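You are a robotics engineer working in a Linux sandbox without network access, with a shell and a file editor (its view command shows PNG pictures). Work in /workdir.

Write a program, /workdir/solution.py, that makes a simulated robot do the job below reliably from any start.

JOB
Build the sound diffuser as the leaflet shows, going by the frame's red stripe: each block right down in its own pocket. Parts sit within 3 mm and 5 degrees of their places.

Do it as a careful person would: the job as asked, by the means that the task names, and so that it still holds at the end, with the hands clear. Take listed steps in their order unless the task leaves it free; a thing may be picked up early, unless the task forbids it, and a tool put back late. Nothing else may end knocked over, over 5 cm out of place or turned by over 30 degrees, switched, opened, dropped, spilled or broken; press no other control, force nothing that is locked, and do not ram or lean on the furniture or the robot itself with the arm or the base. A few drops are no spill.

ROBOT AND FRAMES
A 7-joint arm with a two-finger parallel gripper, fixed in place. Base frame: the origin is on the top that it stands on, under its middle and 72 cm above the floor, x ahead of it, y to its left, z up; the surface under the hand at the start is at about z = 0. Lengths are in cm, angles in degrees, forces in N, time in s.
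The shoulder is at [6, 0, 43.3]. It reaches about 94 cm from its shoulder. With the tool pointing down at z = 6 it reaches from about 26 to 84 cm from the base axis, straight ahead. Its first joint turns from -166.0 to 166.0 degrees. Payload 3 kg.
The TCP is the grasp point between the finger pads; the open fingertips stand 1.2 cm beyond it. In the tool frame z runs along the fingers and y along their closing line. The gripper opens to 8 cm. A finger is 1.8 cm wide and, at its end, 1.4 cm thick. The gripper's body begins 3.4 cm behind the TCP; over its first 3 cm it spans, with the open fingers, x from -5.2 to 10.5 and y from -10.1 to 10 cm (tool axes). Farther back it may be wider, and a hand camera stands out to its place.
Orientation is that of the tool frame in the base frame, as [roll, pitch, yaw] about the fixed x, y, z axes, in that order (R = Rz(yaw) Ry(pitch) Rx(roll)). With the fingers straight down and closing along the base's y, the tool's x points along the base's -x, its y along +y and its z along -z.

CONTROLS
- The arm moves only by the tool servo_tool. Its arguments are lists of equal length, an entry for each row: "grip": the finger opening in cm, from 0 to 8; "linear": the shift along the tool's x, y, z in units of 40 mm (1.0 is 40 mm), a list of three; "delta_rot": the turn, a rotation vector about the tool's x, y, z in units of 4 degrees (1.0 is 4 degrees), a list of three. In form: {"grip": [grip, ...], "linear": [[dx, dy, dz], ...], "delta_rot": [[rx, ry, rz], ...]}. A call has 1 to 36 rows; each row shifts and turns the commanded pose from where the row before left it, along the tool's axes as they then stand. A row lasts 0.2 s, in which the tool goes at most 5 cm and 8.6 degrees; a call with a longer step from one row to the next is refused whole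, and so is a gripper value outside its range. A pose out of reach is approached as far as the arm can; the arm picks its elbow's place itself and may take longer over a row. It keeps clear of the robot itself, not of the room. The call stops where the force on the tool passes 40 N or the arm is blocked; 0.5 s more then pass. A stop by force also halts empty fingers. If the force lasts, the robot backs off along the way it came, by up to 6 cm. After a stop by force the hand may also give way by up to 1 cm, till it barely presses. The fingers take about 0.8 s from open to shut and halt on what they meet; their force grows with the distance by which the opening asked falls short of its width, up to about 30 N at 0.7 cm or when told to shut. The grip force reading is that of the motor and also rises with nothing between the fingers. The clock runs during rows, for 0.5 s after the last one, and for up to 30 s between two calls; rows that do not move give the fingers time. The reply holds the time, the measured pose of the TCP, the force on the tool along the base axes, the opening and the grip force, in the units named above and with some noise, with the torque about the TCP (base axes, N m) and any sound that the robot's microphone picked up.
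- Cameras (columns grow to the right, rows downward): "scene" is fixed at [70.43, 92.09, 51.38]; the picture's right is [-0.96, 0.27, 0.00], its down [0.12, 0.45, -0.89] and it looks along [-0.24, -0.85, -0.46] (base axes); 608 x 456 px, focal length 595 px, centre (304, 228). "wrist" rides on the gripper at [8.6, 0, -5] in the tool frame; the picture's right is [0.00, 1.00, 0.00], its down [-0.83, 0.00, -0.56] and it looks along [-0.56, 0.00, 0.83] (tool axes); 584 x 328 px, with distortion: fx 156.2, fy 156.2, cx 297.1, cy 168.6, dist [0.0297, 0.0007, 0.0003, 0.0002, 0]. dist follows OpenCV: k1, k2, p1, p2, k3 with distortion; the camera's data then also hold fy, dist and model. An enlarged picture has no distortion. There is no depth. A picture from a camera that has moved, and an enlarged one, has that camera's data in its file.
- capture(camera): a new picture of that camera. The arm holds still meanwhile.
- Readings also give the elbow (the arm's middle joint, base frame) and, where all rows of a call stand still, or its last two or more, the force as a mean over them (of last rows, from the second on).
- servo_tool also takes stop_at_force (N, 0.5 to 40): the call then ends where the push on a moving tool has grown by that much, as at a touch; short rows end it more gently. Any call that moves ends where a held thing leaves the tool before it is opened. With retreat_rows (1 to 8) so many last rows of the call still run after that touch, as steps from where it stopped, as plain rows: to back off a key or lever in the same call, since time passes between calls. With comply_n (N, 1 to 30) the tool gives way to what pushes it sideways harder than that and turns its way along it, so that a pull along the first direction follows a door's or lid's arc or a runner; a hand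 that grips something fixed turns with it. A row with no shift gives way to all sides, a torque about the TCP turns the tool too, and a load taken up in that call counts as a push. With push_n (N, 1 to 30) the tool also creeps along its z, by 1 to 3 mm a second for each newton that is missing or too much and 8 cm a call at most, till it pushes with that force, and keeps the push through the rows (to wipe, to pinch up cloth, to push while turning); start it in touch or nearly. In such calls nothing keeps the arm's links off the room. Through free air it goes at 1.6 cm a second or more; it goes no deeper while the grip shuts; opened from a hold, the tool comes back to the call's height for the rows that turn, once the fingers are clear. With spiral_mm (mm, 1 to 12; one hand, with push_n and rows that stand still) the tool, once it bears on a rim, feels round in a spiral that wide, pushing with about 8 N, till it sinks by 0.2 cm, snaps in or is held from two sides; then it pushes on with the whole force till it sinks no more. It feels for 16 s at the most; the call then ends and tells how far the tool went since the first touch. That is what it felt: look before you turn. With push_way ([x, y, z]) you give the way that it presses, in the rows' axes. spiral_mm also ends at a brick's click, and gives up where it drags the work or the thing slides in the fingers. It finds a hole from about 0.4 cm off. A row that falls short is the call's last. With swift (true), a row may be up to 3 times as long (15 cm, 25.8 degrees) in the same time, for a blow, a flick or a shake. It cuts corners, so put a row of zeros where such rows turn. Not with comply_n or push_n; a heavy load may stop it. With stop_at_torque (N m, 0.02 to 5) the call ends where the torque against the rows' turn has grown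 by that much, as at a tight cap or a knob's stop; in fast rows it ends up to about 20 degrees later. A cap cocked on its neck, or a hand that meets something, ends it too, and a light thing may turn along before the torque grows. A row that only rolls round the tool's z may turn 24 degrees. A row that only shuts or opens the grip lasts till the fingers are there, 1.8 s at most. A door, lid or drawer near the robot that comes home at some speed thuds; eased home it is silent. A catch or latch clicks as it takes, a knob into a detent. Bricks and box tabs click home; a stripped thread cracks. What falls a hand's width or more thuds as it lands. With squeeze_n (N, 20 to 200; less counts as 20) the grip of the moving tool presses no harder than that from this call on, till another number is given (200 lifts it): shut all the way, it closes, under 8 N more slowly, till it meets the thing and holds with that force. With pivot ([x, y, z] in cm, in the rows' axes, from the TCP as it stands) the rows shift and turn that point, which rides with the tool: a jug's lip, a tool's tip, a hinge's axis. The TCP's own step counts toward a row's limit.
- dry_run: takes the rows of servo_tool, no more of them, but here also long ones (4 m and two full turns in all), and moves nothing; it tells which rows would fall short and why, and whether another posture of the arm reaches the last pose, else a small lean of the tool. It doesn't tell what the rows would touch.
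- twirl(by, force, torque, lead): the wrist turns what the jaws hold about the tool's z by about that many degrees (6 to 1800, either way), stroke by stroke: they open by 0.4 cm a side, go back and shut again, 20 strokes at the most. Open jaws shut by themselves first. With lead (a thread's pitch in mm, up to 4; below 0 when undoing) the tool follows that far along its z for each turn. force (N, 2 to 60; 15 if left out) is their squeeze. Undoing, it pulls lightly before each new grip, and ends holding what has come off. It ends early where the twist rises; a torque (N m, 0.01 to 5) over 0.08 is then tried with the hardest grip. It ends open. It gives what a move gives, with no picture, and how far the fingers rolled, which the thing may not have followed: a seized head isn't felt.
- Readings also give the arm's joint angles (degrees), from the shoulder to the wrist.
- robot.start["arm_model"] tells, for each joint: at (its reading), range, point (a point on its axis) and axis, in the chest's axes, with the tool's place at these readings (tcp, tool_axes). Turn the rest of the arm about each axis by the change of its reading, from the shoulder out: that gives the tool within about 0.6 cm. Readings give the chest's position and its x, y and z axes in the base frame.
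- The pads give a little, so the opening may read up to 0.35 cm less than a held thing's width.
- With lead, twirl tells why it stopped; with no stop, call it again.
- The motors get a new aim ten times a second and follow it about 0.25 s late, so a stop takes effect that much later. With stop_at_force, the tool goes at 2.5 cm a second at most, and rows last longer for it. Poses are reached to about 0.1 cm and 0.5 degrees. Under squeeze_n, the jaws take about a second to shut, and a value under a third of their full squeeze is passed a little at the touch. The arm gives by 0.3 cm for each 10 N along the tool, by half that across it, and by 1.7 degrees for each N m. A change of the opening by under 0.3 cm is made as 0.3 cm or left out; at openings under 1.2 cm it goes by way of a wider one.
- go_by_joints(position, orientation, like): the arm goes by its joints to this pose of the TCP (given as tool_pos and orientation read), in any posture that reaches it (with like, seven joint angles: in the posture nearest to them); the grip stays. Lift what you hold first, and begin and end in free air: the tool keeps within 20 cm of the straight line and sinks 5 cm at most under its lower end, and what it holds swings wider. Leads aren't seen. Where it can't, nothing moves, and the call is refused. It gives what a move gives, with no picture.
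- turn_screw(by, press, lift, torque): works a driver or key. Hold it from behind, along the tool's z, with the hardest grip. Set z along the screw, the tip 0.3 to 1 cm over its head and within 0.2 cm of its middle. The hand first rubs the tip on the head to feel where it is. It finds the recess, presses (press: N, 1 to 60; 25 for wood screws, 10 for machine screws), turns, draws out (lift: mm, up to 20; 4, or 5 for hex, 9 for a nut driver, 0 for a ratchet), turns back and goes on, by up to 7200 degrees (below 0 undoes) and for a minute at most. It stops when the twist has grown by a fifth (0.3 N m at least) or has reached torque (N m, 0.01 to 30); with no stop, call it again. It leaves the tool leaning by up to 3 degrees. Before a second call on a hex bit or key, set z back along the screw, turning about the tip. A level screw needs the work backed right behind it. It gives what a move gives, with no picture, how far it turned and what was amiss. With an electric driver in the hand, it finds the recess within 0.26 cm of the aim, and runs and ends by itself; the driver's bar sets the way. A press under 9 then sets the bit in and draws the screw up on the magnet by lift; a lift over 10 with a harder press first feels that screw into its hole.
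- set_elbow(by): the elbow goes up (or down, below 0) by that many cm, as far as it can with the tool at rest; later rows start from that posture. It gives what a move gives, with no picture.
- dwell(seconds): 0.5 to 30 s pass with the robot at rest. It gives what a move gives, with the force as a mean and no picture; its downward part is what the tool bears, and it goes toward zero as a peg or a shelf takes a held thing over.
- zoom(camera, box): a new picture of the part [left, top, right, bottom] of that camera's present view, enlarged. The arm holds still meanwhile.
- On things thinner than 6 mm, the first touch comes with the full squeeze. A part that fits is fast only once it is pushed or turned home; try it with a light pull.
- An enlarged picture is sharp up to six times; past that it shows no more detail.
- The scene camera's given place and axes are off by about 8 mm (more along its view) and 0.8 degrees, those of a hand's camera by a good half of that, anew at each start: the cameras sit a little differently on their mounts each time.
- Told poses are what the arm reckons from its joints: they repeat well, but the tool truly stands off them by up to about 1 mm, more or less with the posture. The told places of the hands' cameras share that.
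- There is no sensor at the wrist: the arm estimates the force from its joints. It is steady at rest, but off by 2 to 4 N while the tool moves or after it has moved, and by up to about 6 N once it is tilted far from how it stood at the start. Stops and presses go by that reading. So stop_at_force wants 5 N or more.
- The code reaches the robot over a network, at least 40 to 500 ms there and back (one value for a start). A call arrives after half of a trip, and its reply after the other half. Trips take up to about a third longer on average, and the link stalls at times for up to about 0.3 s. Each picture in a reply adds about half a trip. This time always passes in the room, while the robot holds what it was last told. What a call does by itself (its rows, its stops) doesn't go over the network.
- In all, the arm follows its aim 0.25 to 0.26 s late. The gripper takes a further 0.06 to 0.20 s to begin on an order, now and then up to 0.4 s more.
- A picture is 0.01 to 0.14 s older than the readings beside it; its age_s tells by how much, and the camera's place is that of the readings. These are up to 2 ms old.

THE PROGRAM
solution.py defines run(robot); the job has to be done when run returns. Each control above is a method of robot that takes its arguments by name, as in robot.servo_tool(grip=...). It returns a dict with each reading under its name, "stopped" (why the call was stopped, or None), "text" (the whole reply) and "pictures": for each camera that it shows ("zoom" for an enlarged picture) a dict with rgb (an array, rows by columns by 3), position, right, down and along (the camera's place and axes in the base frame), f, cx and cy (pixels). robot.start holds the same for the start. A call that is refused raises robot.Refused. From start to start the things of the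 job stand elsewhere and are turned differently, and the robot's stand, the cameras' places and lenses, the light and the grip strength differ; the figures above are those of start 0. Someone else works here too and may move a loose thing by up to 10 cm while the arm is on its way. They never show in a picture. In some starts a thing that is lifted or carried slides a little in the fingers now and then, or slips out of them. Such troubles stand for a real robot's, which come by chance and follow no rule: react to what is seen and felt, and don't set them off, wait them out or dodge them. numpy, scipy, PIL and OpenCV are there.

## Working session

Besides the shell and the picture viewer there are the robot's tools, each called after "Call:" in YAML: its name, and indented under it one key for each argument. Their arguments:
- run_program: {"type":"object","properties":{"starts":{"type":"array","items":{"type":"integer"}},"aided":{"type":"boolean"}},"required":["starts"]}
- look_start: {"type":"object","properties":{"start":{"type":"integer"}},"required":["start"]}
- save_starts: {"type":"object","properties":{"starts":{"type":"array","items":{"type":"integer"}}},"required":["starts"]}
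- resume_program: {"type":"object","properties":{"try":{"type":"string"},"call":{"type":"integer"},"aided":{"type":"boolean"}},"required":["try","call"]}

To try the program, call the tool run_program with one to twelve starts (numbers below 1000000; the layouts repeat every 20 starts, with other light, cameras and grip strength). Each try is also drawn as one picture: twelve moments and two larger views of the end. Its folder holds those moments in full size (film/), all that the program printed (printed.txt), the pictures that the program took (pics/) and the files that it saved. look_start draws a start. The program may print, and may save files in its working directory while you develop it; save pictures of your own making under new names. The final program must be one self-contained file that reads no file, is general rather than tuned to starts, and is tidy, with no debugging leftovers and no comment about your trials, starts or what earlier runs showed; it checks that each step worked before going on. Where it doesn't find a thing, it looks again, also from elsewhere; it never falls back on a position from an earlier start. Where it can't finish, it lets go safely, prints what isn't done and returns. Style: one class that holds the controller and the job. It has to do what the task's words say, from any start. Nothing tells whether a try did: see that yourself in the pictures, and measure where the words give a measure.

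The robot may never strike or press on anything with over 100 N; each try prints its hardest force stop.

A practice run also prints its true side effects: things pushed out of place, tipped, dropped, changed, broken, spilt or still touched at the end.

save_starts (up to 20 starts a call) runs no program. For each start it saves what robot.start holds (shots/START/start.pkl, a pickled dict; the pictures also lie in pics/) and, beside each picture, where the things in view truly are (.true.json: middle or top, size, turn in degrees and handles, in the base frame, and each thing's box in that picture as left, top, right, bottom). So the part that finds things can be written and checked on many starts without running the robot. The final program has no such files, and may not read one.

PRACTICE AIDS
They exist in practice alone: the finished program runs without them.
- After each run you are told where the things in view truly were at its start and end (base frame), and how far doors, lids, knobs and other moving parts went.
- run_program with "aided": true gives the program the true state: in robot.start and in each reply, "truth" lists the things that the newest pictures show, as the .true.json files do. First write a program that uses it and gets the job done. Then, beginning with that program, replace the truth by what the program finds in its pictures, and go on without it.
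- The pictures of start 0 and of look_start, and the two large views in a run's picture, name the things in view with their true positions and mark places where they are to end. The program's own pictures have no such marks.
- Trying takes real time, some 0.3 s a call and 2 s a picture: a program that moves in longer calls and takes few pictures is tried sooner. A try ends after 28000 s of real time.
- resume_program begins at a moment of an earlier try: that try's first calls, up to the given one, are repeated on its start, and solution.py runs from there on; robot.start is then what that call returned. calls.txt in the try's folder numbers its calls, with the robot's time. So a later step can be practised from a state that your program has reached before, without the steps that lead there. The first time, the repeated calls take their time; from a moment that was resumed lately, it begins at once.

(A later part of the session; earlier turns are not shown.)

Call:
run_program:
  starts: [140,141,142,143,144,145,146,147,148,149]

```text
start 140: the program ran to its end; ended at 811 s after 388 calls; force stops 0; side effects: none; picture: runs/033_start140/film.png
truly, at the start (base frame, cm): teal diffuser block middle [75.8, 18.9, 4.5], turned -140.0 degrees; cream diffuser block middle [40.7, -6.5, 2.5], turned -133.0 degrees; brown diffuser block middle [66.2, 28.6, 5.5], turned -137.0 degrees; orange diffuser block middle [76.7, 28.0, 3.5], turned -94.0 degrees; teal diffuser block middle [66.2, 38.2, 4.5], turned -134.0 degrees; orange diffuser block middle [31.1, -6.5, 3.5], turned -138.0 degrees; brown diffuser block middle [34.3, -13.5, 5.5], turned 108.0 degrees; teal diffuser block middle [40.7, 3.1, 4.5], turned -135.0 degrees; cream diffuser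 block middle [31.1, 3.1, 2.5], turned -139.0 degrees; brown diffuser block middle [71.0, 43.0, 5.5], turned -132.0 degrees; cream diffuser block middle [71.0, 33.4, 2.5], turned -136.0 degrees; teal diffuser block middle [45.5, -1.7, 4.5], turned -140.0 degrees; cream diffuser block middle [35.9, 7.9, 2.5], turned -133.0 degrees; orange diffuser block middle [26.3, -1.7, 3.5], turned -137.0 degrees; cream diffuser block middle [71.0, 23.8, 2.5], turned -130.0 degrees; orange diffuser block middle [61.4, 33.4, 3.5], turned -134.0 degrees
truly, at the end (base frame, cm): teal diffuser block middle [51.9, 17.3, 5.4], turned -135.0 degrees; cream diffuser block middle [49.0, 8.8, 3.4], turned -135.0 degrees; brown diffuser block middle [57.6, 17.3, 6.4], turned -135.0 degrees; orange diffuser block middle [54.6, 8.8, 4.4], turned -135.0 degrees; teal diffuser block middle [51.9, 11.7, 5.4], turned 135.0 degrees; orange diffuser block middle [46.3, 17.3, 4.4], turned -135.0 degrees; brown diffuser block middle [57.5, 11.6, 6.4], turned 135.0 degrees; teal diffuser block middle [51.9, 5.9, 5.4], turned -135.0 degrees; cream diffuser block middle [49.0, 14.4, 3.4], turned -135.0 degrees; brown diffuser block middle [57.6, 22.9, 6.4], turned -135.0 degrees; cream diffuser block middle [54.8, 20.1, 3.4], turned -135.0 degrees; teal diffuser block middle [63.3, 17.2, 5.4], turned -135.0 degrees; cream diffuser block middle [60.3, 14.4, 3.4], turned -135.0 degrees; orange diffuser block middle [46.2, 11.6, 4.4], turned -135.0 degrees; cream diffuser block middle [54.7, 25.7, 3.4], turned -136.0 degrees; orange diffuser block middle [60.4, 20.1, 4.4], turned -135.0 degrees
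The diffuser is built.

start 141: the program ran to its end; ended at 883 s after 386 calls; force stops 0; side effects: none; picture: runs/033_start141/film.png
truly, at the start (base frame, cm): teal diffuser block middle [75.8, 18.9, 4.5], turned -140.0 degrees; cream diffuser block middle [40.7, -6.5, 2.5], turned -133.0 degrees; brown diffuser block middle [66.2, 28.6, 5.5], turned -137.0 degrees; orange diffuser block middle [75.8, 28.6, 3.5], turned -130.0 degrees; teal diffuser block middle [66.2, 38.2, 4.5], turned -134.0 degrees; orange diffuser block middle [31.1, -6.5, 3.5], turned -138.0 degrees; brown diffuser block middle [35.9, -11.3, 5.5], turned -131.0 degrees; teal diffuser block middle [40.7, 3.1, 4.5], turned -135.0 degrees; cream diffuser block middle [31.1, 3.1, 2.5], turned -139.0 degrees; brown diffuser block middle [71.0, 43.0, 5.5], turned -132.0 degrees; cream diffuser block middle [71.0, 33.4, 2.5], turned -136.0 degrees; teal diffuser block middle [45.5, -1.7, 4.5], turned -140.0 degrees; cream diffuser block middle [35.9, 7.9, 2.5], turned -133.0 degrees; orange diffuser block middle [26.3, -1.7, 3.5], turned -137.0 degrees; cream diffuser block middle [71.0, 23.8, 2.5], turned -130.0 degrees; orange diffuser block middle [61.4, 33.4, 3.5], turned -134.0 degrees
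truly, at the end (base frame, cm): teal diffuser block middle [51.9, 6.0, 5.4], turned -135.0 degrees; cream diffuser block middle [54.8, 20.1, 3.4], turned -45.0 degrees; brown diffuser block middle [49.1, 20.1, 6.4], turned -135.0 degrees; orange diffuser block middle [60.5, 20.1, 4.4], turned -135.0 degrees; teal diffuser block middle [51.9, 17.3, 5.4], turned -135.0 degrees; orange diffuser block middle [46.2, 11.6, 4.4], turned -135.0 degrees; brown diffuser block middle [57.6, 11.6, 6.4], turned -135.0 degrees; teal diffuser block middle [51.9, 11.6, 5.4], turned -135.0 degrees; cream diffuser block middle [49.1, 14.4, 3.4], turned -135.0 degrees; brown diffuser block middle [57.6, 17.2, 6.4], turned -135.0 degrees; cream diffuser block middle [49.1, 8.8, 3.4], turned -45.0 degrees; teal diffuser block middle [63.3, 17.3, 5.4], turned -135.0 degrees; cream diffuser block middle [60.4, 14.5, 3.4], turned -135.0 degrees; orange diffuser block middle [52.0, 23.0, 4.4], turned -135.0 degrees; cream diffuser block middle [54.8, 25.7, 3.4], turned -135.0 degrees; orange diffuser block middle [54.8, 8.8, 4.4], turned -135.0 degrees
The diffuser is built.

start 142: the program ran to its end; ended at 880 s after 410 calls; force stops 0; side effects: none; picture: runs/033_start142/film.png
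truly, at the start (base frame, cm): teal diffuser block middle [79.3, 22.5, 4.5], turned -140.0 degrees; cream diffuser block middle [44.3, -3.0, 2.5], turned -133.0 degrees; brown diffuser block middle [69.7, 32.1, 5.5], turned -137.0 degrees; orange diffuser block middle [79.3, 32.1, 3.5], turned -130.0 degrees; teal diffuser block middle [69.7, 41.7, 4.5], turned -134.0 degrees; orange diffuser block middle [34.6, -3.0, 3.5], turned -138.0 degrees; brown diffuser block middle [40.7, -12.5, 5.5], turned -20.0 degrees; teal diffuser block middle [44.3, 6.6, 4.5], turned -135.0 degrees; cream diffuser block middle [34.6, 6.6, 2.5], turned -139.0 degrees; brown diffuser block middle [74.5, 46.5, 5.5], turned -132.0 degrees; cream diffuser block middle [74.5, 36.9, 2.5], turned -136.0 degrees; teal diffuser block middle [49.1, 1.8, 4.5], turned -140.0 degrees; cream diffuser block middle [39.5, 11.5, 2.5], turned -133.0 degrees; orange diffuser block middle [29.8, 1.8, 3.5], turned -137.0 degrees; cream diffuser block middle [74.5, 27.3, 2.5], turned -130.0 degrees; orange diffuser block middle [64.9, 36.9, 3.5], turned -134.0 degrees
truly, at the end (base frame, cm): teal diffuser block middle [66.9, 20.9, 5.4], turned -135.0 degrees; cream diffuser block middle [64.0, 18.0, 3.4], turned -135.0 degrees; brown diffuser block middle [52.7, 23.7, 6.4], turned -135.0 degrees; orange diffuser block middle [55.5, 26.5, 4.4], turned -134.0 degrees; teal diffuser block middle [55.5, 20.8, 5.4], turned -135.0 degrees; orange diffuser block middle [64.0, 23.7, 4.4], turned -135.0 degrees; brown diffuser block middle [61.2, 26.5, 6.4], turned 45.0 degrees; teal diffuser block middle [55.5, 9.5, 5.4], turned -135.0 degrees; cream diffuser block middle [52.7, 18.1, 3.4], turned -135.0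 degrees; brown diffuser block middle [61.1, 15.2, 6.4], turned 135.0 degrees; cream diffuser block middle [52.7, 12.4, 3.4], turned 135.0 degrees; teal diffuser block middle [55.5, 15.3, 5.4], turned -135.0 degrees; cream diffuser block middle [58.3, 23.7, 3.4], turned -135.0 degrees; orange diffuser block middle [49.9, 15.3, 4.4], turned -135.0 degrees; cream diffuser block middle [58.4, 29.4, 3.4], turned -45.0 degrees; orange diffuser block middle [49.9, 20.9, 4.4], turned -135.0 degrees
The diffuser is built.

start 143: the program ran to its end; ended at 1203 s after 529 calls; force stops 0; side effects: none; picture: runs/033_start143/film.png
truly, at the start (base frame, cm): teal diffuser block middle [79.3, 22.5, 4.5], turned -140.0 degrees; cream diffuser block middle [44.3, -3.0, 2.5], turned -133.0 degrees; brown diffuser block middle [69.7, 32.1, 5.5], turned -137.0 degrees; orange diffuser block middle [79.3, 32.1, 3.5], turned -130.0 degrees; teal diffuser block middle [69.7, 41.7, 4.5], turned -134.0 degrees; orange diffuser block middle [34.6, -3.0, 3.5], turned -138.0 degrees; brown diffuser block middle [39.6, -10.9, 5.5], turned 94.0 degrees; teal diffuser block middle [44.3, 6.6, 4.5], turned -135.0 degrees; cream diffuser block middle [34.6, 6.6, 2.5], turned -139.0 degrees; brown diffuser block middle [74.5, 46.5, 5.5], turned -132.0 degrees; cream diffuser block middle [74.5, 36.9, 2.5], turned -136.0 degrees; teal diffuser block middle [49.1, 1.8, 4.5], turned -140.0 degrees; cream diffuser block middle [39.5, 11.5, 2.5], turned -133.0 degrees; orange diffuser block middle [29.8, 1.8, 3.5], turned -137.0 degrees; cream diffuser block middle [74.5, 27.3, 2.5], turned -130.0 degrees; orange diffuser block middle [64.9, 36.9, 3.5], turned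 -134.0 degrees
truly, at the end (base frame, cm): teal diffuser block middle [66.8, 20.8, 5.4], turned -135.0 degrees; cream diffuser block middle [64.0, 18.0, 3.4], turned -135.0 degrees; brown diffuser block middle [52.7, 23.6, 6.4], turned -135.0 degrees; orange diffuser block middle [55.5, 26.4, 4.4], turned -135.0 degrees; teal diffuser block middle [55.5, 20.8, 5.4], turned -135.0 degrees; orange diffuser block middle [64.0, 23.7, 4.4], turned -135.0 degrees; brown diffuser block middle [61.2, 26.5, 6.4], turned 135.0 degrees; teal diffuser block middle [55.5, 9.5, 5.4], turned 45.0 degrees; cream diffuser block middle [52.7, 18.0, 3.4], turned -135.0 degrees; brown diffuser block middle [61.2, 15.2, 6.4], turned -135.0 degrees; cream diffuser block middle [52.8, 12.3, 3.4], turned 135.0 degrees; teal diffuser block middle [55.6, 15.2, 5.4], turned -135.0 degrees; cream diffuser block middle [58.3, 23.6, 3.4], turned -135.0 degrees; orange diffuser block middle [49.9, 15.2, 4.4], turned -134.0 degrees; cream diffuser block middle [58.4, 29.3, 3.4], turned -45.0 degrees; orange diffuser block middle [49.9, 20.8, 4.4], turned -135.0 degrees
The diffuser is built.

start 144: the program ran to its end; ended at 958 s after 422 calls; force stops 0; side effects: none; picture: runs/033_start144/film.png
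truly, at the start (base frame, cm): teal diffuser block middle [79.3, 22.5, 4.5], turned -140.0 degrees; cream diffuser block middle [44.3, -3.0, 2.5], turned -133.0 degrees; brown diffuser block middle [69.7, 32.1, 5.5], turned -137.0 degrees; orange diffuser block middle [79.3, 32.1, 3.5], turned -130.0 degrees; teal diffuser block middle [69.7, 41.7, 4.5], turned -134.0 degrees; orange diffuser block middle [34.6, -3.0, 3.5], turned -138.0 degrees; brown diffuser block middle [38.8, -14.1, 5.5], turned 65.0 degrees; teal diffuser block middle [44.3, 6.6, 4.5], turned -135.0 degrees; cream diffuser block middle [34.6, 6.6, 2.5], turned -139.0 degrees; brown diffuser block middle [74.5, 46.5, 5.5], turned -132.0 degrees; cream diffuser block middle [74.5, 36.9, 2.5], turned -136.0 degrees; teal diffuser block middle [49.1, 1.8, 4.5], turned -140.0 degrees; cream diffuser block middle [39.5, 11.5, 2.5], turned -133.0 degrees; orange diffuser block middle [29.8, 1.8, 3.5], turned -137.0 degrees; cream diffuser block middle [74.5, 27.3, 2.5], turned -130.0 degrees; orange diffuser block middle [64.9, 36.9, 3.5], turned -134.0 degrees
truly, at the end (base frame, cm): teal diffuser block middle [55.6, 9.5, 5.4], turned -135.0 degrees; cream diffuser block middle [52.7, 12.3, 3.4], turned -135.0 degrees; brown diffuser block middle [52.8, 23.7, 6.4], turned -135.0 degrees; orange diffuser block middle [55.6, 26.5, 4.4], turned -135.0 degrees; teal diffuser block middle [55.5, 15.2, 5.4], turned 135.0 degrees; orange diffuser block middle [64.0, 23.7, 4.4], turned -135.0 degrees; brown diffuser block middle [61.2, 20.9, 6.4], turned 135.0 degrees; teal diffuser block middle [55.5, 20.8, 5.4], turned -135.0 degrees; cream diffuser block middle [52.7, 18.0, 3.4], turned -135.0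 degrees; brown diffuser block middle [61.2, 15.2, 6.4], turned 46.0 degrees; cream diffuser block middle [58.4, 29.3, 3.4], turned -135.0 degrees; teal diffuser block middle [66.8, 20.8, 5.4], turned -135.0 degrees; cream diffuser block middle [58.3, 23.7, 3.4], turned -135.0 degrees; orange diffuser block middle [49.8, 15.2, 4.4], turned -135.0 degrees; cream diffuser block middle [64.0, 18.0, 3.4], turned -135.0 degrees; orange diffuser block middle [49.9, 20.8, 4.4], turned -136.0 degrees
The diffuser is built.

start 145: the program ran to its end; ended at 1097 s after 504 calls; force stops 0; side effects: none; picture: runs/033_start145/film.png
truly, at the start (base frame, cm): teal diffuser block middle [79.3, 22.5, 4.5], turned -140.0 degrees; cream diffuser block middle [44.3, -3.0, 2.5], turned -133.0 degrees; brown diffuser block middle [69.7, 32.1, 5.5], turned -137.0 degrees; orange diffuser block middle [80.3, 31.9, 3.5], turned 4.0 degrees; teal diffuser block middle [69.7, 41.7, 4.5], turned -134.0 degrees; orange diffuser block middle [34.6, -3.0, 3.5], turned -138.0 degrees; brown diffuser block middle [39.5, -7.8, 5.5], turned -131.0 degrees; teal diffuser block middle [44.3, 6.6, 4.5], turned -135.0 degrees; cream diffuser block middle [34.6, 6.6, 2.5], turned -139.0 degrees; brown diffuser block middle [74.5, 46.5, 5.5], turned -132.0 degrees; cream diffuser block middle [74.5, 36.9, 2.5], turned -136.0 degrees; teal diffuser block middle [49.1, 1.8, 4.5], turned -140.0 degrees; cream diffuser block middle [39.5, 11.5, 2.5], turned -133.0 degrees; orange diffuser block middle [29.8, 1.8, 3.5], turned -137.0 degrees; cream diffuser block middle [74.5, 27.3, 2.5], turned -130.0 degrees; orange diffuser block middle [64.9, 36.9, 3.5], turned -134.0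 degrees
truly, at the end (base frame, cm): teal diffuser block middle [55.5, 20.8, 5.4], turned -134.0 degrees; cream diffuser block middle [52.6, 12.3, 3.4], turned -135.0 degrees; brown diffuser block middle [61.1, 26.5, 6.4], turned -135.0 degrees; orange diffuser block middle [55.5, 26.4, 4.4], turned -45.0 degrees; teal diffuser block middle [55.4, 9.5, 5.4], turned -135.0 degrees; orange diffuser block middle [63.9, 23.6, 4.4], turned -135.0 degrees; brown diffuser block middle [61.1, 20.8, 6.4], turned 135.0 degrees; teal diffuser block middle [66.8, 20.8, 5.4], turned -135.0 degrees; cream diffuser block middle [52.6, 18.0, 3.4], turned -135.0 degrees; brown diffuser block middle [61.1, 15.1, 6.4], turned -135.0 degrees; cream diffuser block middle [58.2, 29.3, 3.4], turned -135.0 degrees; teal diffuser block middle [55.4, 15.1, 5.4], turned -135.0 degrees; cream diffuser block middle [58.3, 23.6, 3.4], turned -135.0 degrees; orange diffuser block middle [49.9, 15.1, 4.4], turned -135.0 degrees; cream diffuser block middle [64.0, 17.9, 3.4], turned -135.0 degrees; orange diffuser block middle [49.8, 20.8, 4.4], turned -135.0 degrees
The diffuser is built.

start 146: the program ran to its end; ended at 1112 s after 464 calls; force stops 0; side effects: none; picture: runs/033_start146/film.png
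truly, at the start (base frame, cm): teal diffuser block middle [79.3, 22.5, 4.5], turned -140.0 degrees; cream diffuser block middle [44.3, -3.0, 2.5], turned -133.0 degrees; brown diffuser block middle [69.7, 32.1, 5.5], turned -137.0 degrees; orange diffuser block middle [79.3, 32.1, 3.5], turned -130.0 degrees; teal diffuser block middle [69.7, 41.7, 4.5], turned -134.0 degrees; orange diffuser block middle [34.6, -3.0, 3.5], turned -138.0 degrees; brown diffuser block middle [40.1, -13.4, 5.5], turned -88.0 degrees; teal diffuser block middle [44.3, 6.6, 4.5], turned -135.0 degrees; cream diffuser block middle [34.6, 6.6, 2.5], turned -139.0 degrees; brown diffuser block middle [74.5, 46.5, 5.5], turned -132.0 degrees; cream diffuser block middle [74.5, 36.9, 2.5], turned -136.0 degrees; teal diffuser block middle [49.1, 1.8, 4.5], turned -140.0 degrees; cream diffuser block middle [39.5, 11.5, 2.5], turned -133.0 degrees; orange diffuser block middle [29.8, 1.8, 3.5], turned -137.0 degrees; cream diffuser block middle [74.5, 27.3, 2.5], turned -130.0 degrees; orange diffuser block middle [64.9, 36.9, 3.5], turned -134.0 degrees
truly, at the end (base frame, cm): teal diffuser block middle [66.8, 20.9, 5.4], turned 45.0 degrees; cream diffuser block middle [58.3, 29.3, 3.4], turned -134.0 degrees; brown diffuser block middle [61.1, 26.4, 6.4], turned -135.0 degrees; orange diffuser block middle [55.4, 26.4, 4.4], turned -135.0 degrees; teal diffuser block middle [55.5, 20.7, 5.4], turned -135.0 degrees; orange diffuser block middle [63.9, 23.7, 4.4], turned -135.0 degrees; brown diffuser block middle [61.1, 20.8, 6.4], turned -45.0 degrees; teal diffuser block middle [55.5, 9.4, 5.4], turned -135.0 degrees; cream diffuser block middle [63.9, 18.0, 3.4], turned -135.0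 degrees; brown diffuser block middle [61.2, 15.1, 6.4], turned -135.0 degrees; cream diffuser block middle [52.6, 12.3, 3.4], turned 135.0 degrees; teal diffuser block middle [55.5, 15.1, 5.4], turned -135.0 degrees; cream diffuser block middle [58.3, 23.6, 3.4], turned -135.0 degrees; orange diffuser block middle [49.8, 15.1, 4.4], turned -135.0 degrees; cream diffuser block middle [52.7, 17.9, 3.4], turned -136.0 degrees; orange diffuser block middle [49.9, 20.8, 4.4], turned -135.0 degrees
The diffuser is built.

start 147: the program ran to its end; ended at 1152 s after 483 calls; force stops 0; side effects: none; picture: runs/033_start147/film.png
truly, at the start (base frame, cm): teal diffuser block middle [79.3, 22.5, 4.5], turned -140.0 degrees; cream diffuser block middle [44.3, -3.0, 2.5], turned -133.0 degrees; brown diffuser block middle [69.7, 32.1, 5.5], turned -137.0 degrees; orange diffuser block middle [79.3, 32.1, 3.5], turned -130.0 degrees; teal diffuser block middle [69.5, 43.1, 4.5], turned 66.0 degrees; orange diffuser block middle [34.6, -3.0, 3.5], turned -138.0 degrees; brown diffuser block middle [38.0, -14.0, 5.5], turned 86.0 degrees; teal diffuser block middle [44.3, 6.6, 4.5], turned -135.0 degrees; cream diffuser block middle [34.6, 6.6, 2.5], turned -139.0 degrees; brown diffuser block middle [74.5, 46.5, 5.5], turned -132.0 degrees; cream diffuser block middle [74.5, 36.9, 2.5], turned -136.0 degrees; teal diffuser block middle [49.1, 1.8, 4.5], turned -140.0 degrees; cream diffuser block middle [39.5, 11.5, 2.5], turned -133.0 degrees; orange diffuser block middle [29.8, 1.8, 3.5], turned -137.0 degrees; cream diffuser block middle [74.5, 27.3, 2.5], turned -130.0 degrees; orange diffuser block middle [64.9, 36.9, 3.5], turned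 -134.0 degrees
truly, at the end (base frame, cm): teal diffuser block middle [55.4, 20.9, 5.4], turned -135.0 degrees; cream diffuser block middle [52.5, 12.4, 3.4], turned -135.0 degrees; brown diffuser block middle [61.0, 20.8, 6.4], turned -45.0 degrees; orange diffuser block middle [58.2, 12.4, 4.4], turned 135.0 degrees; teal diffuser block middle [66.7, 20.8, 5.4], turned 135.0 degrees; orange diffuser block middle [49.8, 15.2, 4.4], turned -135.0 degrees; brown diffuser block middle [61.1, 26.5, 6.4], turned 135.0 degrees; teal diffuser block middle [55.4, 15.2, 5.4], turned -135.0 degrees; cream diffuser block middle [63.9, 18.1, 3.4], turned -135.0 degrees; brown diffuser block middle [61.0, 15.2, 6.4], turned -45.0 degrees; cream diffuser block middle [58.3, 29.4, 3.4], turned -136.0 degrees; teal diffuser block middle [55.4, 9.5, 5.4], turned -135.0 degrees; cream diffuser block middle [58.2, 23.7, 3.4], turned -135.0 degrees; orange diffuser block middle [55.4, 26.5, 4.4], turned -135.0 degrees; cream diffuser block middle [52.6, 18.0, 3.4], turned -135.0 degrees; orange diffuser block middle [49.8, 20.9, 4.4], turned -135.0 degrees
The diffuser is built.

start 148: the program ran to its end; ended at 993 s after 455 calls; force stops 0; side effects: none; picture: runs/033_start148/film.png
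truly, at the start (base frame, cm): teal diffuser block middle [79.3, 22.5, 4.5], turned -140.0 degrees; cream diffuser block middle [44.3, -3.0, 2.5], turned -133.0 degrees; brown diffuser block middle [69.7, 32.1, 5.5], turned -137.0 degrees; orange diffuser block middle [79.3, 32.1, 3.5], turned -130.0 degrees; teal diffuser block middle [69.7, 41.7, 4.5], turned -134.0 degrees; orange diffuser block middle [34.6, -3.0, 3.5], turned -138.0 degrees; brown diffuser block middle [37.6, -12.0, 5.5], turned 122.0 degrees; teal diffuser block middle [44.3, 6.6, 4.5], turned -135.0 degrees; cream diffuser block middle [34.6, 6.6, 2.5], turned -139.0 degrees; brown diffuser block middle [74.5, 46.5, 5.5], turned -132.0 degrees; cream diffuser block middle [74.5, 36.9, 2.5], turned -136.0 degrees; teal diffuser block middle [49.1, 1.8, 4.5], turned -140.0 degrees; cream diffuser block middle [39.5, 11.5, 2.5], turned -133.0 degrees; orange diffuser block middle [29.8, 1.8, 3.5], turned -137.0 degrees; cream diffuser block middle [74.5, 27.3, 2.5], turned -130.0 degrees; orange diffuser block middle [64.9, 36.9, 3.5], turned -134.0 degrees
truly, at the end (base frame, cm): teal diffuser block middle [55.5, 20.8, 5.4], turned -135.0 degrees; cream diffuser block middle [58.2, 29.3, 3.4], turned -45.0 degrees; brown diffuser block middle [52.6, 23.6, 6.4], turned -135.0 degrees; orange diffuser block middle [55.4, 26.4, 4.4], turned -135.0 degrees; teal diffuser block middle [66.7, 20.8, 5.4], turned 135.0 degrees; orange diffuser block middle [63.9, 23.6, 4.4], turned -135.0 degrees; brown diffuser block middle [61.2, 20.8, 6.4], turned -135.0 degrees; teal diffuser block middle [55.4, 15.2, 5.4], turned -135.0 degrees; cream diffuser block middle [64.0, 18.0, 3.4], turned -135.0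 degrees; brown diffuser block middle [61.1, 15.2, 6.4], turned -135.0 degrees; cream diffuser block middle [52.6, 12.3, 3.4], turned 135.0 degrees; teal diffuser block middle [55.4, 9.5, 5.4], turned -135.0 degrees; cream diffuser block middle [58.3, 23.7, 3.4], turned -135.0 degrees; orange diffuser block middle [58.3, 12.4, 4.4], turned -135.0 degrees; cream diffuser block middle [52.6, 18.0, 3.4], turned -135.0 degrees; orange diffuser block middle [49.8, 20.8, 4.4], turned -135.0 degrees
The diffuser is built.

start 149: the program ran to its end; ended at 942 s after 451 calls; force stops 0; side effects: none; picture: runs/033_start149/film.png
truly, at the start (base frame, cm): teal diffuser block middle [75.8, 18.9, 4.5], turned -140.0 degrees; cream diffuser block middle [40.7, -6.5, 2.5], turned -133.0 degrees; brown diffuser block middle [66.2, 28.6, 5.5], turned -137.0 degrees; orange diffuser block middle [75.8, 28.6, 3.5], turned -130.0 degrees; teal diffuser block middle [66.2, 38.2, 4.5], turned -134.0 degrees; orange diffuser block middle [31.1, -6.5, 3.5], turned -138.0 degrees; brown diffuser block middle [34.9, -13.6, 5.5], turned 112.0 degrees; teal diffuser block middle [40.7, 3.1, 4.5], turned -135.0 degrees; cream diffuser block middle [31.1, 3.1, 2.5], turned -139.0 degrees; brown diffuser block middle [71.0, 43.0, 5.5], turned -132.0 degrees; cream diffuser block middle [71.0, 33.4, 2.5], turned -136.0 degrees; teal diffuser block middle [45.5, -1.7, 4.5], turned -140.0 degrees; cream diffuser block middle [35.9, 7.9, 2.5], turned -133.0 degrees; orange diffuser block middle [26.3, -1.7, 3.5], turned -137.0 degrees; cream diffuser block middle [71.0, 23.8, 2.5], turned -130.0 degrees; orange diffuser block middle [61.4, 33.4, 3.5], turned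 -134.0 degrees
truly, at the end (base frame, cm): teal diffuser block middle [51.9, 17.4, 5.4], turned -135.0 degrees; cream diffuser block middle [49.0, 8.8, 3.4], turned -135.0 degrees; brown diffuser block middle [49.0, 20.2, 6.4], turned -135.0 degrees; orange diffuser block middle [60.4, 20.1, 4.4], turned -135.0 degrees; teal diffuser block middle [63.1, 17.4, 5.4], turned 135.0 degrees; orange diffuser block middle [51.9, 22.9, 4.4], turned -135.0 degrees; brown diffuser block middle [57.5, 11.7, 6.4], turned 135.0 degrees; teal diffuser block middle [51.8, 6.0, 5.4], turned -135.0 degrees; cream diffuser block middle [49.1, 14.5, 3.4], turned -135.0 degrees; brown diffuser block middle [57.5, 23.0, 6.4], turned -135.0 degrees; cream diffuser block middle [54.7, 25.9, 3.4], turned -135.0 degrees; teal diffuser block middle [51.9, 11.7, 5.4], turned -135.0 degrees; cream diffuser block middle [60.3, 14.5, 3.4], turned -135.0 degrees; orange diffuser block middle [46.2, 11.7, 4.4], turned -135.0 degrees; cream diffuser block middle [54.7, 20.1, 3.4], turned -135.0 degrees; orange diffuser block middle [54.6, 8.8, 4.4], turned -135.0 degrees
The diffuser is built.
```

```bash
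cd /workdir/dev; md5sum ../solution.py final_v3.py; cat moves.py mkend.py pics2.py; ls ../runs/033_start143
```

```text
f46305c72b87bf3989341b1642bd7dc2  ../solution.py
f46305c72b87bf3989341b1642bd7dc2  final_v3.py
# splits a run's calls into plain moves and whatever else happened
import sys,re
def seq(name):
    L=[l.split() for l in open(f'/workdir/runs/{name}/calls.txt')]
    L=[l for l in L if l[0].isdigit() and l[3] not in('set_elbow',)]
    return L,''.join({'servo_tool':'s','zoom':'z','go_by_joints':'J'}[l[3]] for l in L)
for name in sys.argv[1:]:
    L,s=seq(name); i=0; odd=[]; ins=park=spiral=0; cur=None
    while i<len(s):
        m=re.match(r's{1,3}zs{4,5}zz(s{4,6})z',s[i:]); p=re.match(r's{1,3}zs{4,5}zs{4,5}z',s[i:])
        if m or p:
            if cur is not None: odd.append((L[cur][0],L[i-1][0],L[cur][1],s[cur:i])); cur=None
            if m:
                ins+=1; T=[float(l[1]) for l in L[i+m.start(1)-1:i+m.end(1)]]; spiral+=len(m.group(1))>4 and max(b-a for a,b in zip(T,T[1:]))>6
            else: park+=1
            i+=(m or p).end()
        else:
            cur=i if cur is None else cur; i+=1
    if cur is not None: odd.append((L[cur][0],L[-1][0],L[cur][1],s[cur:]))
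    print(name,'inserts',ins,'parks',park,'long spirals',spiral)
    for o in odd: print('    ',*o)
# the builder's state at the end of a finished run, from its pictures
from frompics import *
name=sys.argv[1]; j,P,ag=built(name); fill(j); j.filled_by_hand=set(j.plan)
V=[load_view(j,f,4.1) for c,f in P[-3:]]
j.frame,ag=j.align(j.frame,j.measure_frame,V,(0.2,0.2,1e-3,1e-3,1e-3,0.6),(0.5,0.4,0.25,0.15,0.12)); fill(j)
d={k:v for k,v in j.__dict__.items() if k not in('robot','reading')}
pickle.dump(d,open(f'/workdir/dev/end_{name}.pkl','wb')); print(name,j.frame[:3,3].round(2),np.degrees(np.arctan2(j.frame[1,0],j.frame[0,0])).round(2),round(ag,2)); report(j,V,True)
# tiles the zoom pictures of several stretches: name:a:b ...
import sys,glob,cv2,numpy as np
cols=int(sys.argv[1]); W=1800//cols; H=W*9//16; rows=[]
for spec in sys.argv[2:]:
    name,a,b=spec.split(':'); a,b=int(a),int(b); d=f'/workdir/runs/{name}'
    Z=[l.split() for l in open(d+'/calls.txt') if 'zoom' in l]; F=sorted(glob.glob(d+'/pics/*_zoom.png'),key=lambda f:int(f.split('/')[-1].split('_')[0])); ims=[]
    for z,f in zip(Z,F):
        if a<=int(z[0])<=b:
            im=cv2.imread(f); im=np.uint8(255*(im/255)**.75); s=min(W/im.shape[1],H/im.shape[0]); im=cv2.resize(im,None,fx=s,fy=s,interpolation=cv2.INTER_AREA)
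            o=np.zeros((H,W,3),np.uint8); o[:im.shape[0],:im.shape[1]]=im[:H,:W]; cv2.putText(o,f'{name.split("start")[1]}: {z[0]}',(4,18),0,.6,(0,255,255),2); ims.append(o)
    ims+=[np.zeros_like(ims[0])]*(-len(ims)%cols)
    rows+=[np.hstack(ims[i:i+cols]) for i in range(0,len(ims),cols)]
cv2.imwrite('/workdir/dev/tiles.png',np.vstack(rows))
calls.txt
film
film.png
pics
printed.txt
solution.py
```

```bash
cd /workdir/dev; python moves.py $(cd ../runs; ls -d 033_*); for n in $(cd ../runs; ls -d 033_*); do python mkend.py $n 2>&1 | cut -c1-260; done; head -12 ../runs/033_start143/calls.txt
```

```text
033_start140 inserts 19 parks 7 long spirals 0
     1 45 7.1 szzszzszszszszszszszszszsJszszszszszszsz
     383 388 803.4 szszsz
033_start141 inserts 19 parks 7 long spirals 0
     1 44 7.7 szzszzszszszszszszszszszszszszszszszsz
     381 386 874.5 szszsz
033_start142 inserts 19 parks 8 long spirals 0
     1 44 7.7 szzszzszszszszszszszszszszszszsszszszsz
     97 107 215.2 szszsJszsz
     405 410 872.2 szszsz
033_start143 inserts 19 parks 9 long spirals 0
     1 45 6.5 szzszzszszszszszszszszszszszszsszszszsz
     60 74 139.4 szssssssszszsz
     112 122 253.5 szszsJszsz
     149 152 339.3 szsz
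     178 191 409.2 szssssssszszsz
     204 221 464.9 szssssssssJszszsz
     340 353 775.6 szssssssszszsz
     366 379 840.4 szssssssszszsz
     471 498 1068.3 szssssssszszszszssssssszszsz
     524 529 1194.2 szszsz
033_start144 inserts 19 parks 9 long spirals 0
     1 42 8.9 szzszzszszszszszszszszszszszszszszsz
     375 390 854.2 szssssssszszszsz
     417 422 948.8 szszsz
033_start145 inserts 19 parks 11 long spirals 0
     1 43 7.4 szzszzszszszszszszszszszszszszszszszsz
     107 120 234.3 szssssssszszsz
     223 236 488.0 szssssssszszsz
     405 432 889.7 szssssssszszszszssssssszszsz
     458 472 1002.0 szssssssszszsz
     499 504 1089.8 szszsz
033_start146 inserts 19 parks 7 long spirals 0
     1 43 7.3 szzszzszszszszszszszszszszszszszszszsz
     57 64 138.4 szszszsz
     115 128 279.9 szssssssszszsz
     154 181 371.4 szssssssszszszszssssssszszsz
     339 353 821.3 szssssssszszsz
     431 444 1043.9 szssssssszszsz
     459 464 1103.1 szszsz
033_start147 inserts 19 parks 11 long spirals 0
     1 58 9.1 szzszzszszszszszszszszszszszszszszszszszssssszszsz
     134 137 315.5 szsz
     187 200 445.3 szssssssszszsz
     279 293 666.5 szssssssszszsz
     478 483 1142.7 szszsz
033_start148 inserts 19 parks 9 long spirals 0
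     1 44 7.7 szzszzszszszszszszszszszszszszszszszsz
     58 65 128.8 szszszsz
     128 133 283.8 szszsz
     146 161 330.3 szssssssszszsz
     384 397 840.1 szssssssszszsz
     450 455 984.9 szszsz
033_start149 inserts 19 parks 7 long spirals 0
     1 42 7.7 szzszzszszszszszszszszszszszszszszszsz
     70 82 158.7 szsssssszszsz
     159 174 345.5 szssssssszszsz
     215 229 457.2 szssssssszszsz
     348 352 729.2 szsz
     419 432 885.3 szssssssszszsz
     446 451 935.3 szszsz
033_start140 [53.37 15.76  2.12] -135.16 0.99
033_start141 [53.37 15.77  2.11] -135.18 0.97
033_start142 [56.86 19.42  2.11] -135.0 0.97
033_start143 [56.85 19.38  2.12] -134.96 0.95
  cream (0, 1) clear 1 score 0.51 shown 0.50 agree -1.00 [0. 0. 0.]
  orange (1, 0) clear 1 score 0.55 shown 0.62 agree -1.00 [0. 0. 0.]
033_start144 [56.93 19.51  2.14] -134.88 0.96
  cream (0, 1) clear 1 score 0.52 shown 0.50 agree -1.00 [-0.  0.  0.]
  cream (2, 3) clear 2 score 0.52 shown 0.50 agree 0.81 [-0.05  0.13  0.03]
033_start145 [56.87 19.43  2.09] -135.03 0.97
  cream (0, 1) clear 1 score 0.52 shown 0.50 agree -1.00 [0. 0. 0.]
033_start146 [57.02 19.37  2.09] -134.7 0.96
033_start147 [56.75 19.57  2.11] -134.85 0.91
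033_start148 [56.93 19.32  2.18] -134.97 1.0
  cream (0, 1) clear 1 score 0.52 shown 0.50 agree -1.00 [ 0.  0. -0.]
  orange (0, 3) clear 1 score 0.52 shown 0.56 agree -1.00 [ 0. -0.  0.]
033_start149 [53.29 15.95  2.24] -134.95 0.95
  cream (0, 1) clear 2 score 0.53 shown 0.69 agree 0.89 [ 0.03 -0.01 -0.02]
1 6.5 s servo_tool
2 6.7 s zoom
3 10.8 s zoom
4 13.5 s servo_tool
5 13.7 s zoom
6 17.3 s zoom
7 22.1 s servo_tool
8 22.2 s zoom
9 25.5 s servo_tool
10 25.7 s zoom
11 29.8 s servo_tool
12 30.0 s zoom
```

```bash
cd /workdir/dev; python - <<'E'
import glob,cv2,numpy as np
ims=[]
for d in sorted(glob.glob('/workdir/runs/033_*')):
    F=sorted(glob.glob(d+'/pics/*_zoom.png'),key=lambda f:int(f.split('/')[-1].split('_')[0]))
    for f in F[-3:-1]:
        im=cv2.imread(f); im=np.uint8(255*(im/255)**.7); s=min(450/im.shape[1],330/im.shape[0]); im=cv2.resize(im,None,fx=s,fy=s,interpolation=cv2.INTER_AREA)
        o=np.zeros((330,450,3),np.uint8); o[:im.shape[0],:im.shape[1]]=im[:330,:450]; cv2.putText(o,d[-3:],(4,18),0,.6,(0,255,255),2); ims.append(o)
cv2.imwrite('ends33.png',np.vstack([np.hstack(ims[i:i+4]) for i in range(0,20,4)]))
E
python pics2.py 6 033_start143:60:74 033_start143:178:191 033_start143:204:221 033_start143:340:353 033_start143:366:379 033_start143:471:498; sed -n 1,60p frompics.py
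```

```text
# rebuilds a builder and its views from the pictures that a run saved
from common import *
def views_from(name):
    d=f'/workdir/runs/{name}'
    Z=[l.split() for l in open(d+'/calls.txt') if 'zoom' in l]; F=sorted(glob.glob(d+'/pics/*_zoom.png'),key=lambda f:int(f.split('/')[-1].split('_')[0]))
    return [(int(z[0]),f) for z,f in zip(Z,F)]
def load_view(j,f,width):
    p=json.load(open(f[:-4]+'.json')); p['rgb']=cv2.imread(f)[...,::-1]; j.reading={'width':width}; return j.make_view(p)
def built(name):
    s=int(name.split('start')[1]); P=views_from(name); j=DiffuserBuilder(SimpleNamespace(start={}))
    V=[load_view(j,f,8) for c,f in P[:16]]
    c=(53.4,15.9,2.1) if s%20 in (0,1,9,15) else (56.9,19.5,2.1)
    j.frame=pose(c,turn_about(2,-135))
    seen=[(i,x) for i in range(2,12) for x in [j.find_plan(V[i])] if x]
    a,b=seen[0][1],seen[1][1]; k=seen[1][0]+1
    cal=[V[1]]+V[k:k+5]
    j.frame,ag=j.align(j.frame,j.measure_frame,cal,(1,1,2,1e-3,1e-3,3),(1.2,0.9,0.6,0.4,0.25,0.15,0.15),calibrate=True)
    rim = place(j.frame, flat_grid(np.linspace(-10, 10, 30), (8.4, 8.7), FRAME_TOP).reshape(-1, 3))
    j.white=np.median(np.vstack([sample(v.rgb, j.project(v, rim))[j.in_sight(v, rim)] for v in cal]),axis=0)
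    j.plan=a.plan; j.leaflet=j.leaflet_box(a,b)
    return j,P,ag
def fill(j):
    j.blocks=[]
    for p,k in sorted(j.plan.items(),key=lambda x:KINDS.index(x[1])):
        b=new_block(k,j.seat(p)); b.pocket=p; j.blocks.append(b)
def report(j,V,only_odd=False):
    for b in j.blocks:
        clear=j.clear_views(b,V); others=[o for o in j.blocks if o is not b]
        ev=[j.evidence(v,others) for v in clear]; nud=pose(flat_grid(*[(-0.2, 0, 0.2)] * 2).reshape(-1, 3))
        sc,sh=j.outline_scores(b.kind,nud@b.pose,clear,ev,band=.4)
        seat=b.pose; ag=j.refine(b,clear) if len(clear)>1 else -1; off=place(inv(seat),b.pose[None,:3,3])[0]; b.pose=seat
        odd=(sc.max()<.55 and sh.min()>.45) or (ag>.5 and (norm(off[:2])>.3 or abs(off[2])>.2))
        if odd or not only_odd: print(' ',b.kind,b.pocket,'clear',len(clear),'score %.2f shown %.2f agree %.2f'%(sc.max(),sh.min(),ag),off.round(2))
if __name__=='__main__':
    j,P,ag=built(sys.argv[1]); print(ag,j.frame[:3,3]); fill(j)
    V=[load_view(j,f,4.1) for c,f in P if str(c) in sys.argv[2:]]
    report(j,V)
```

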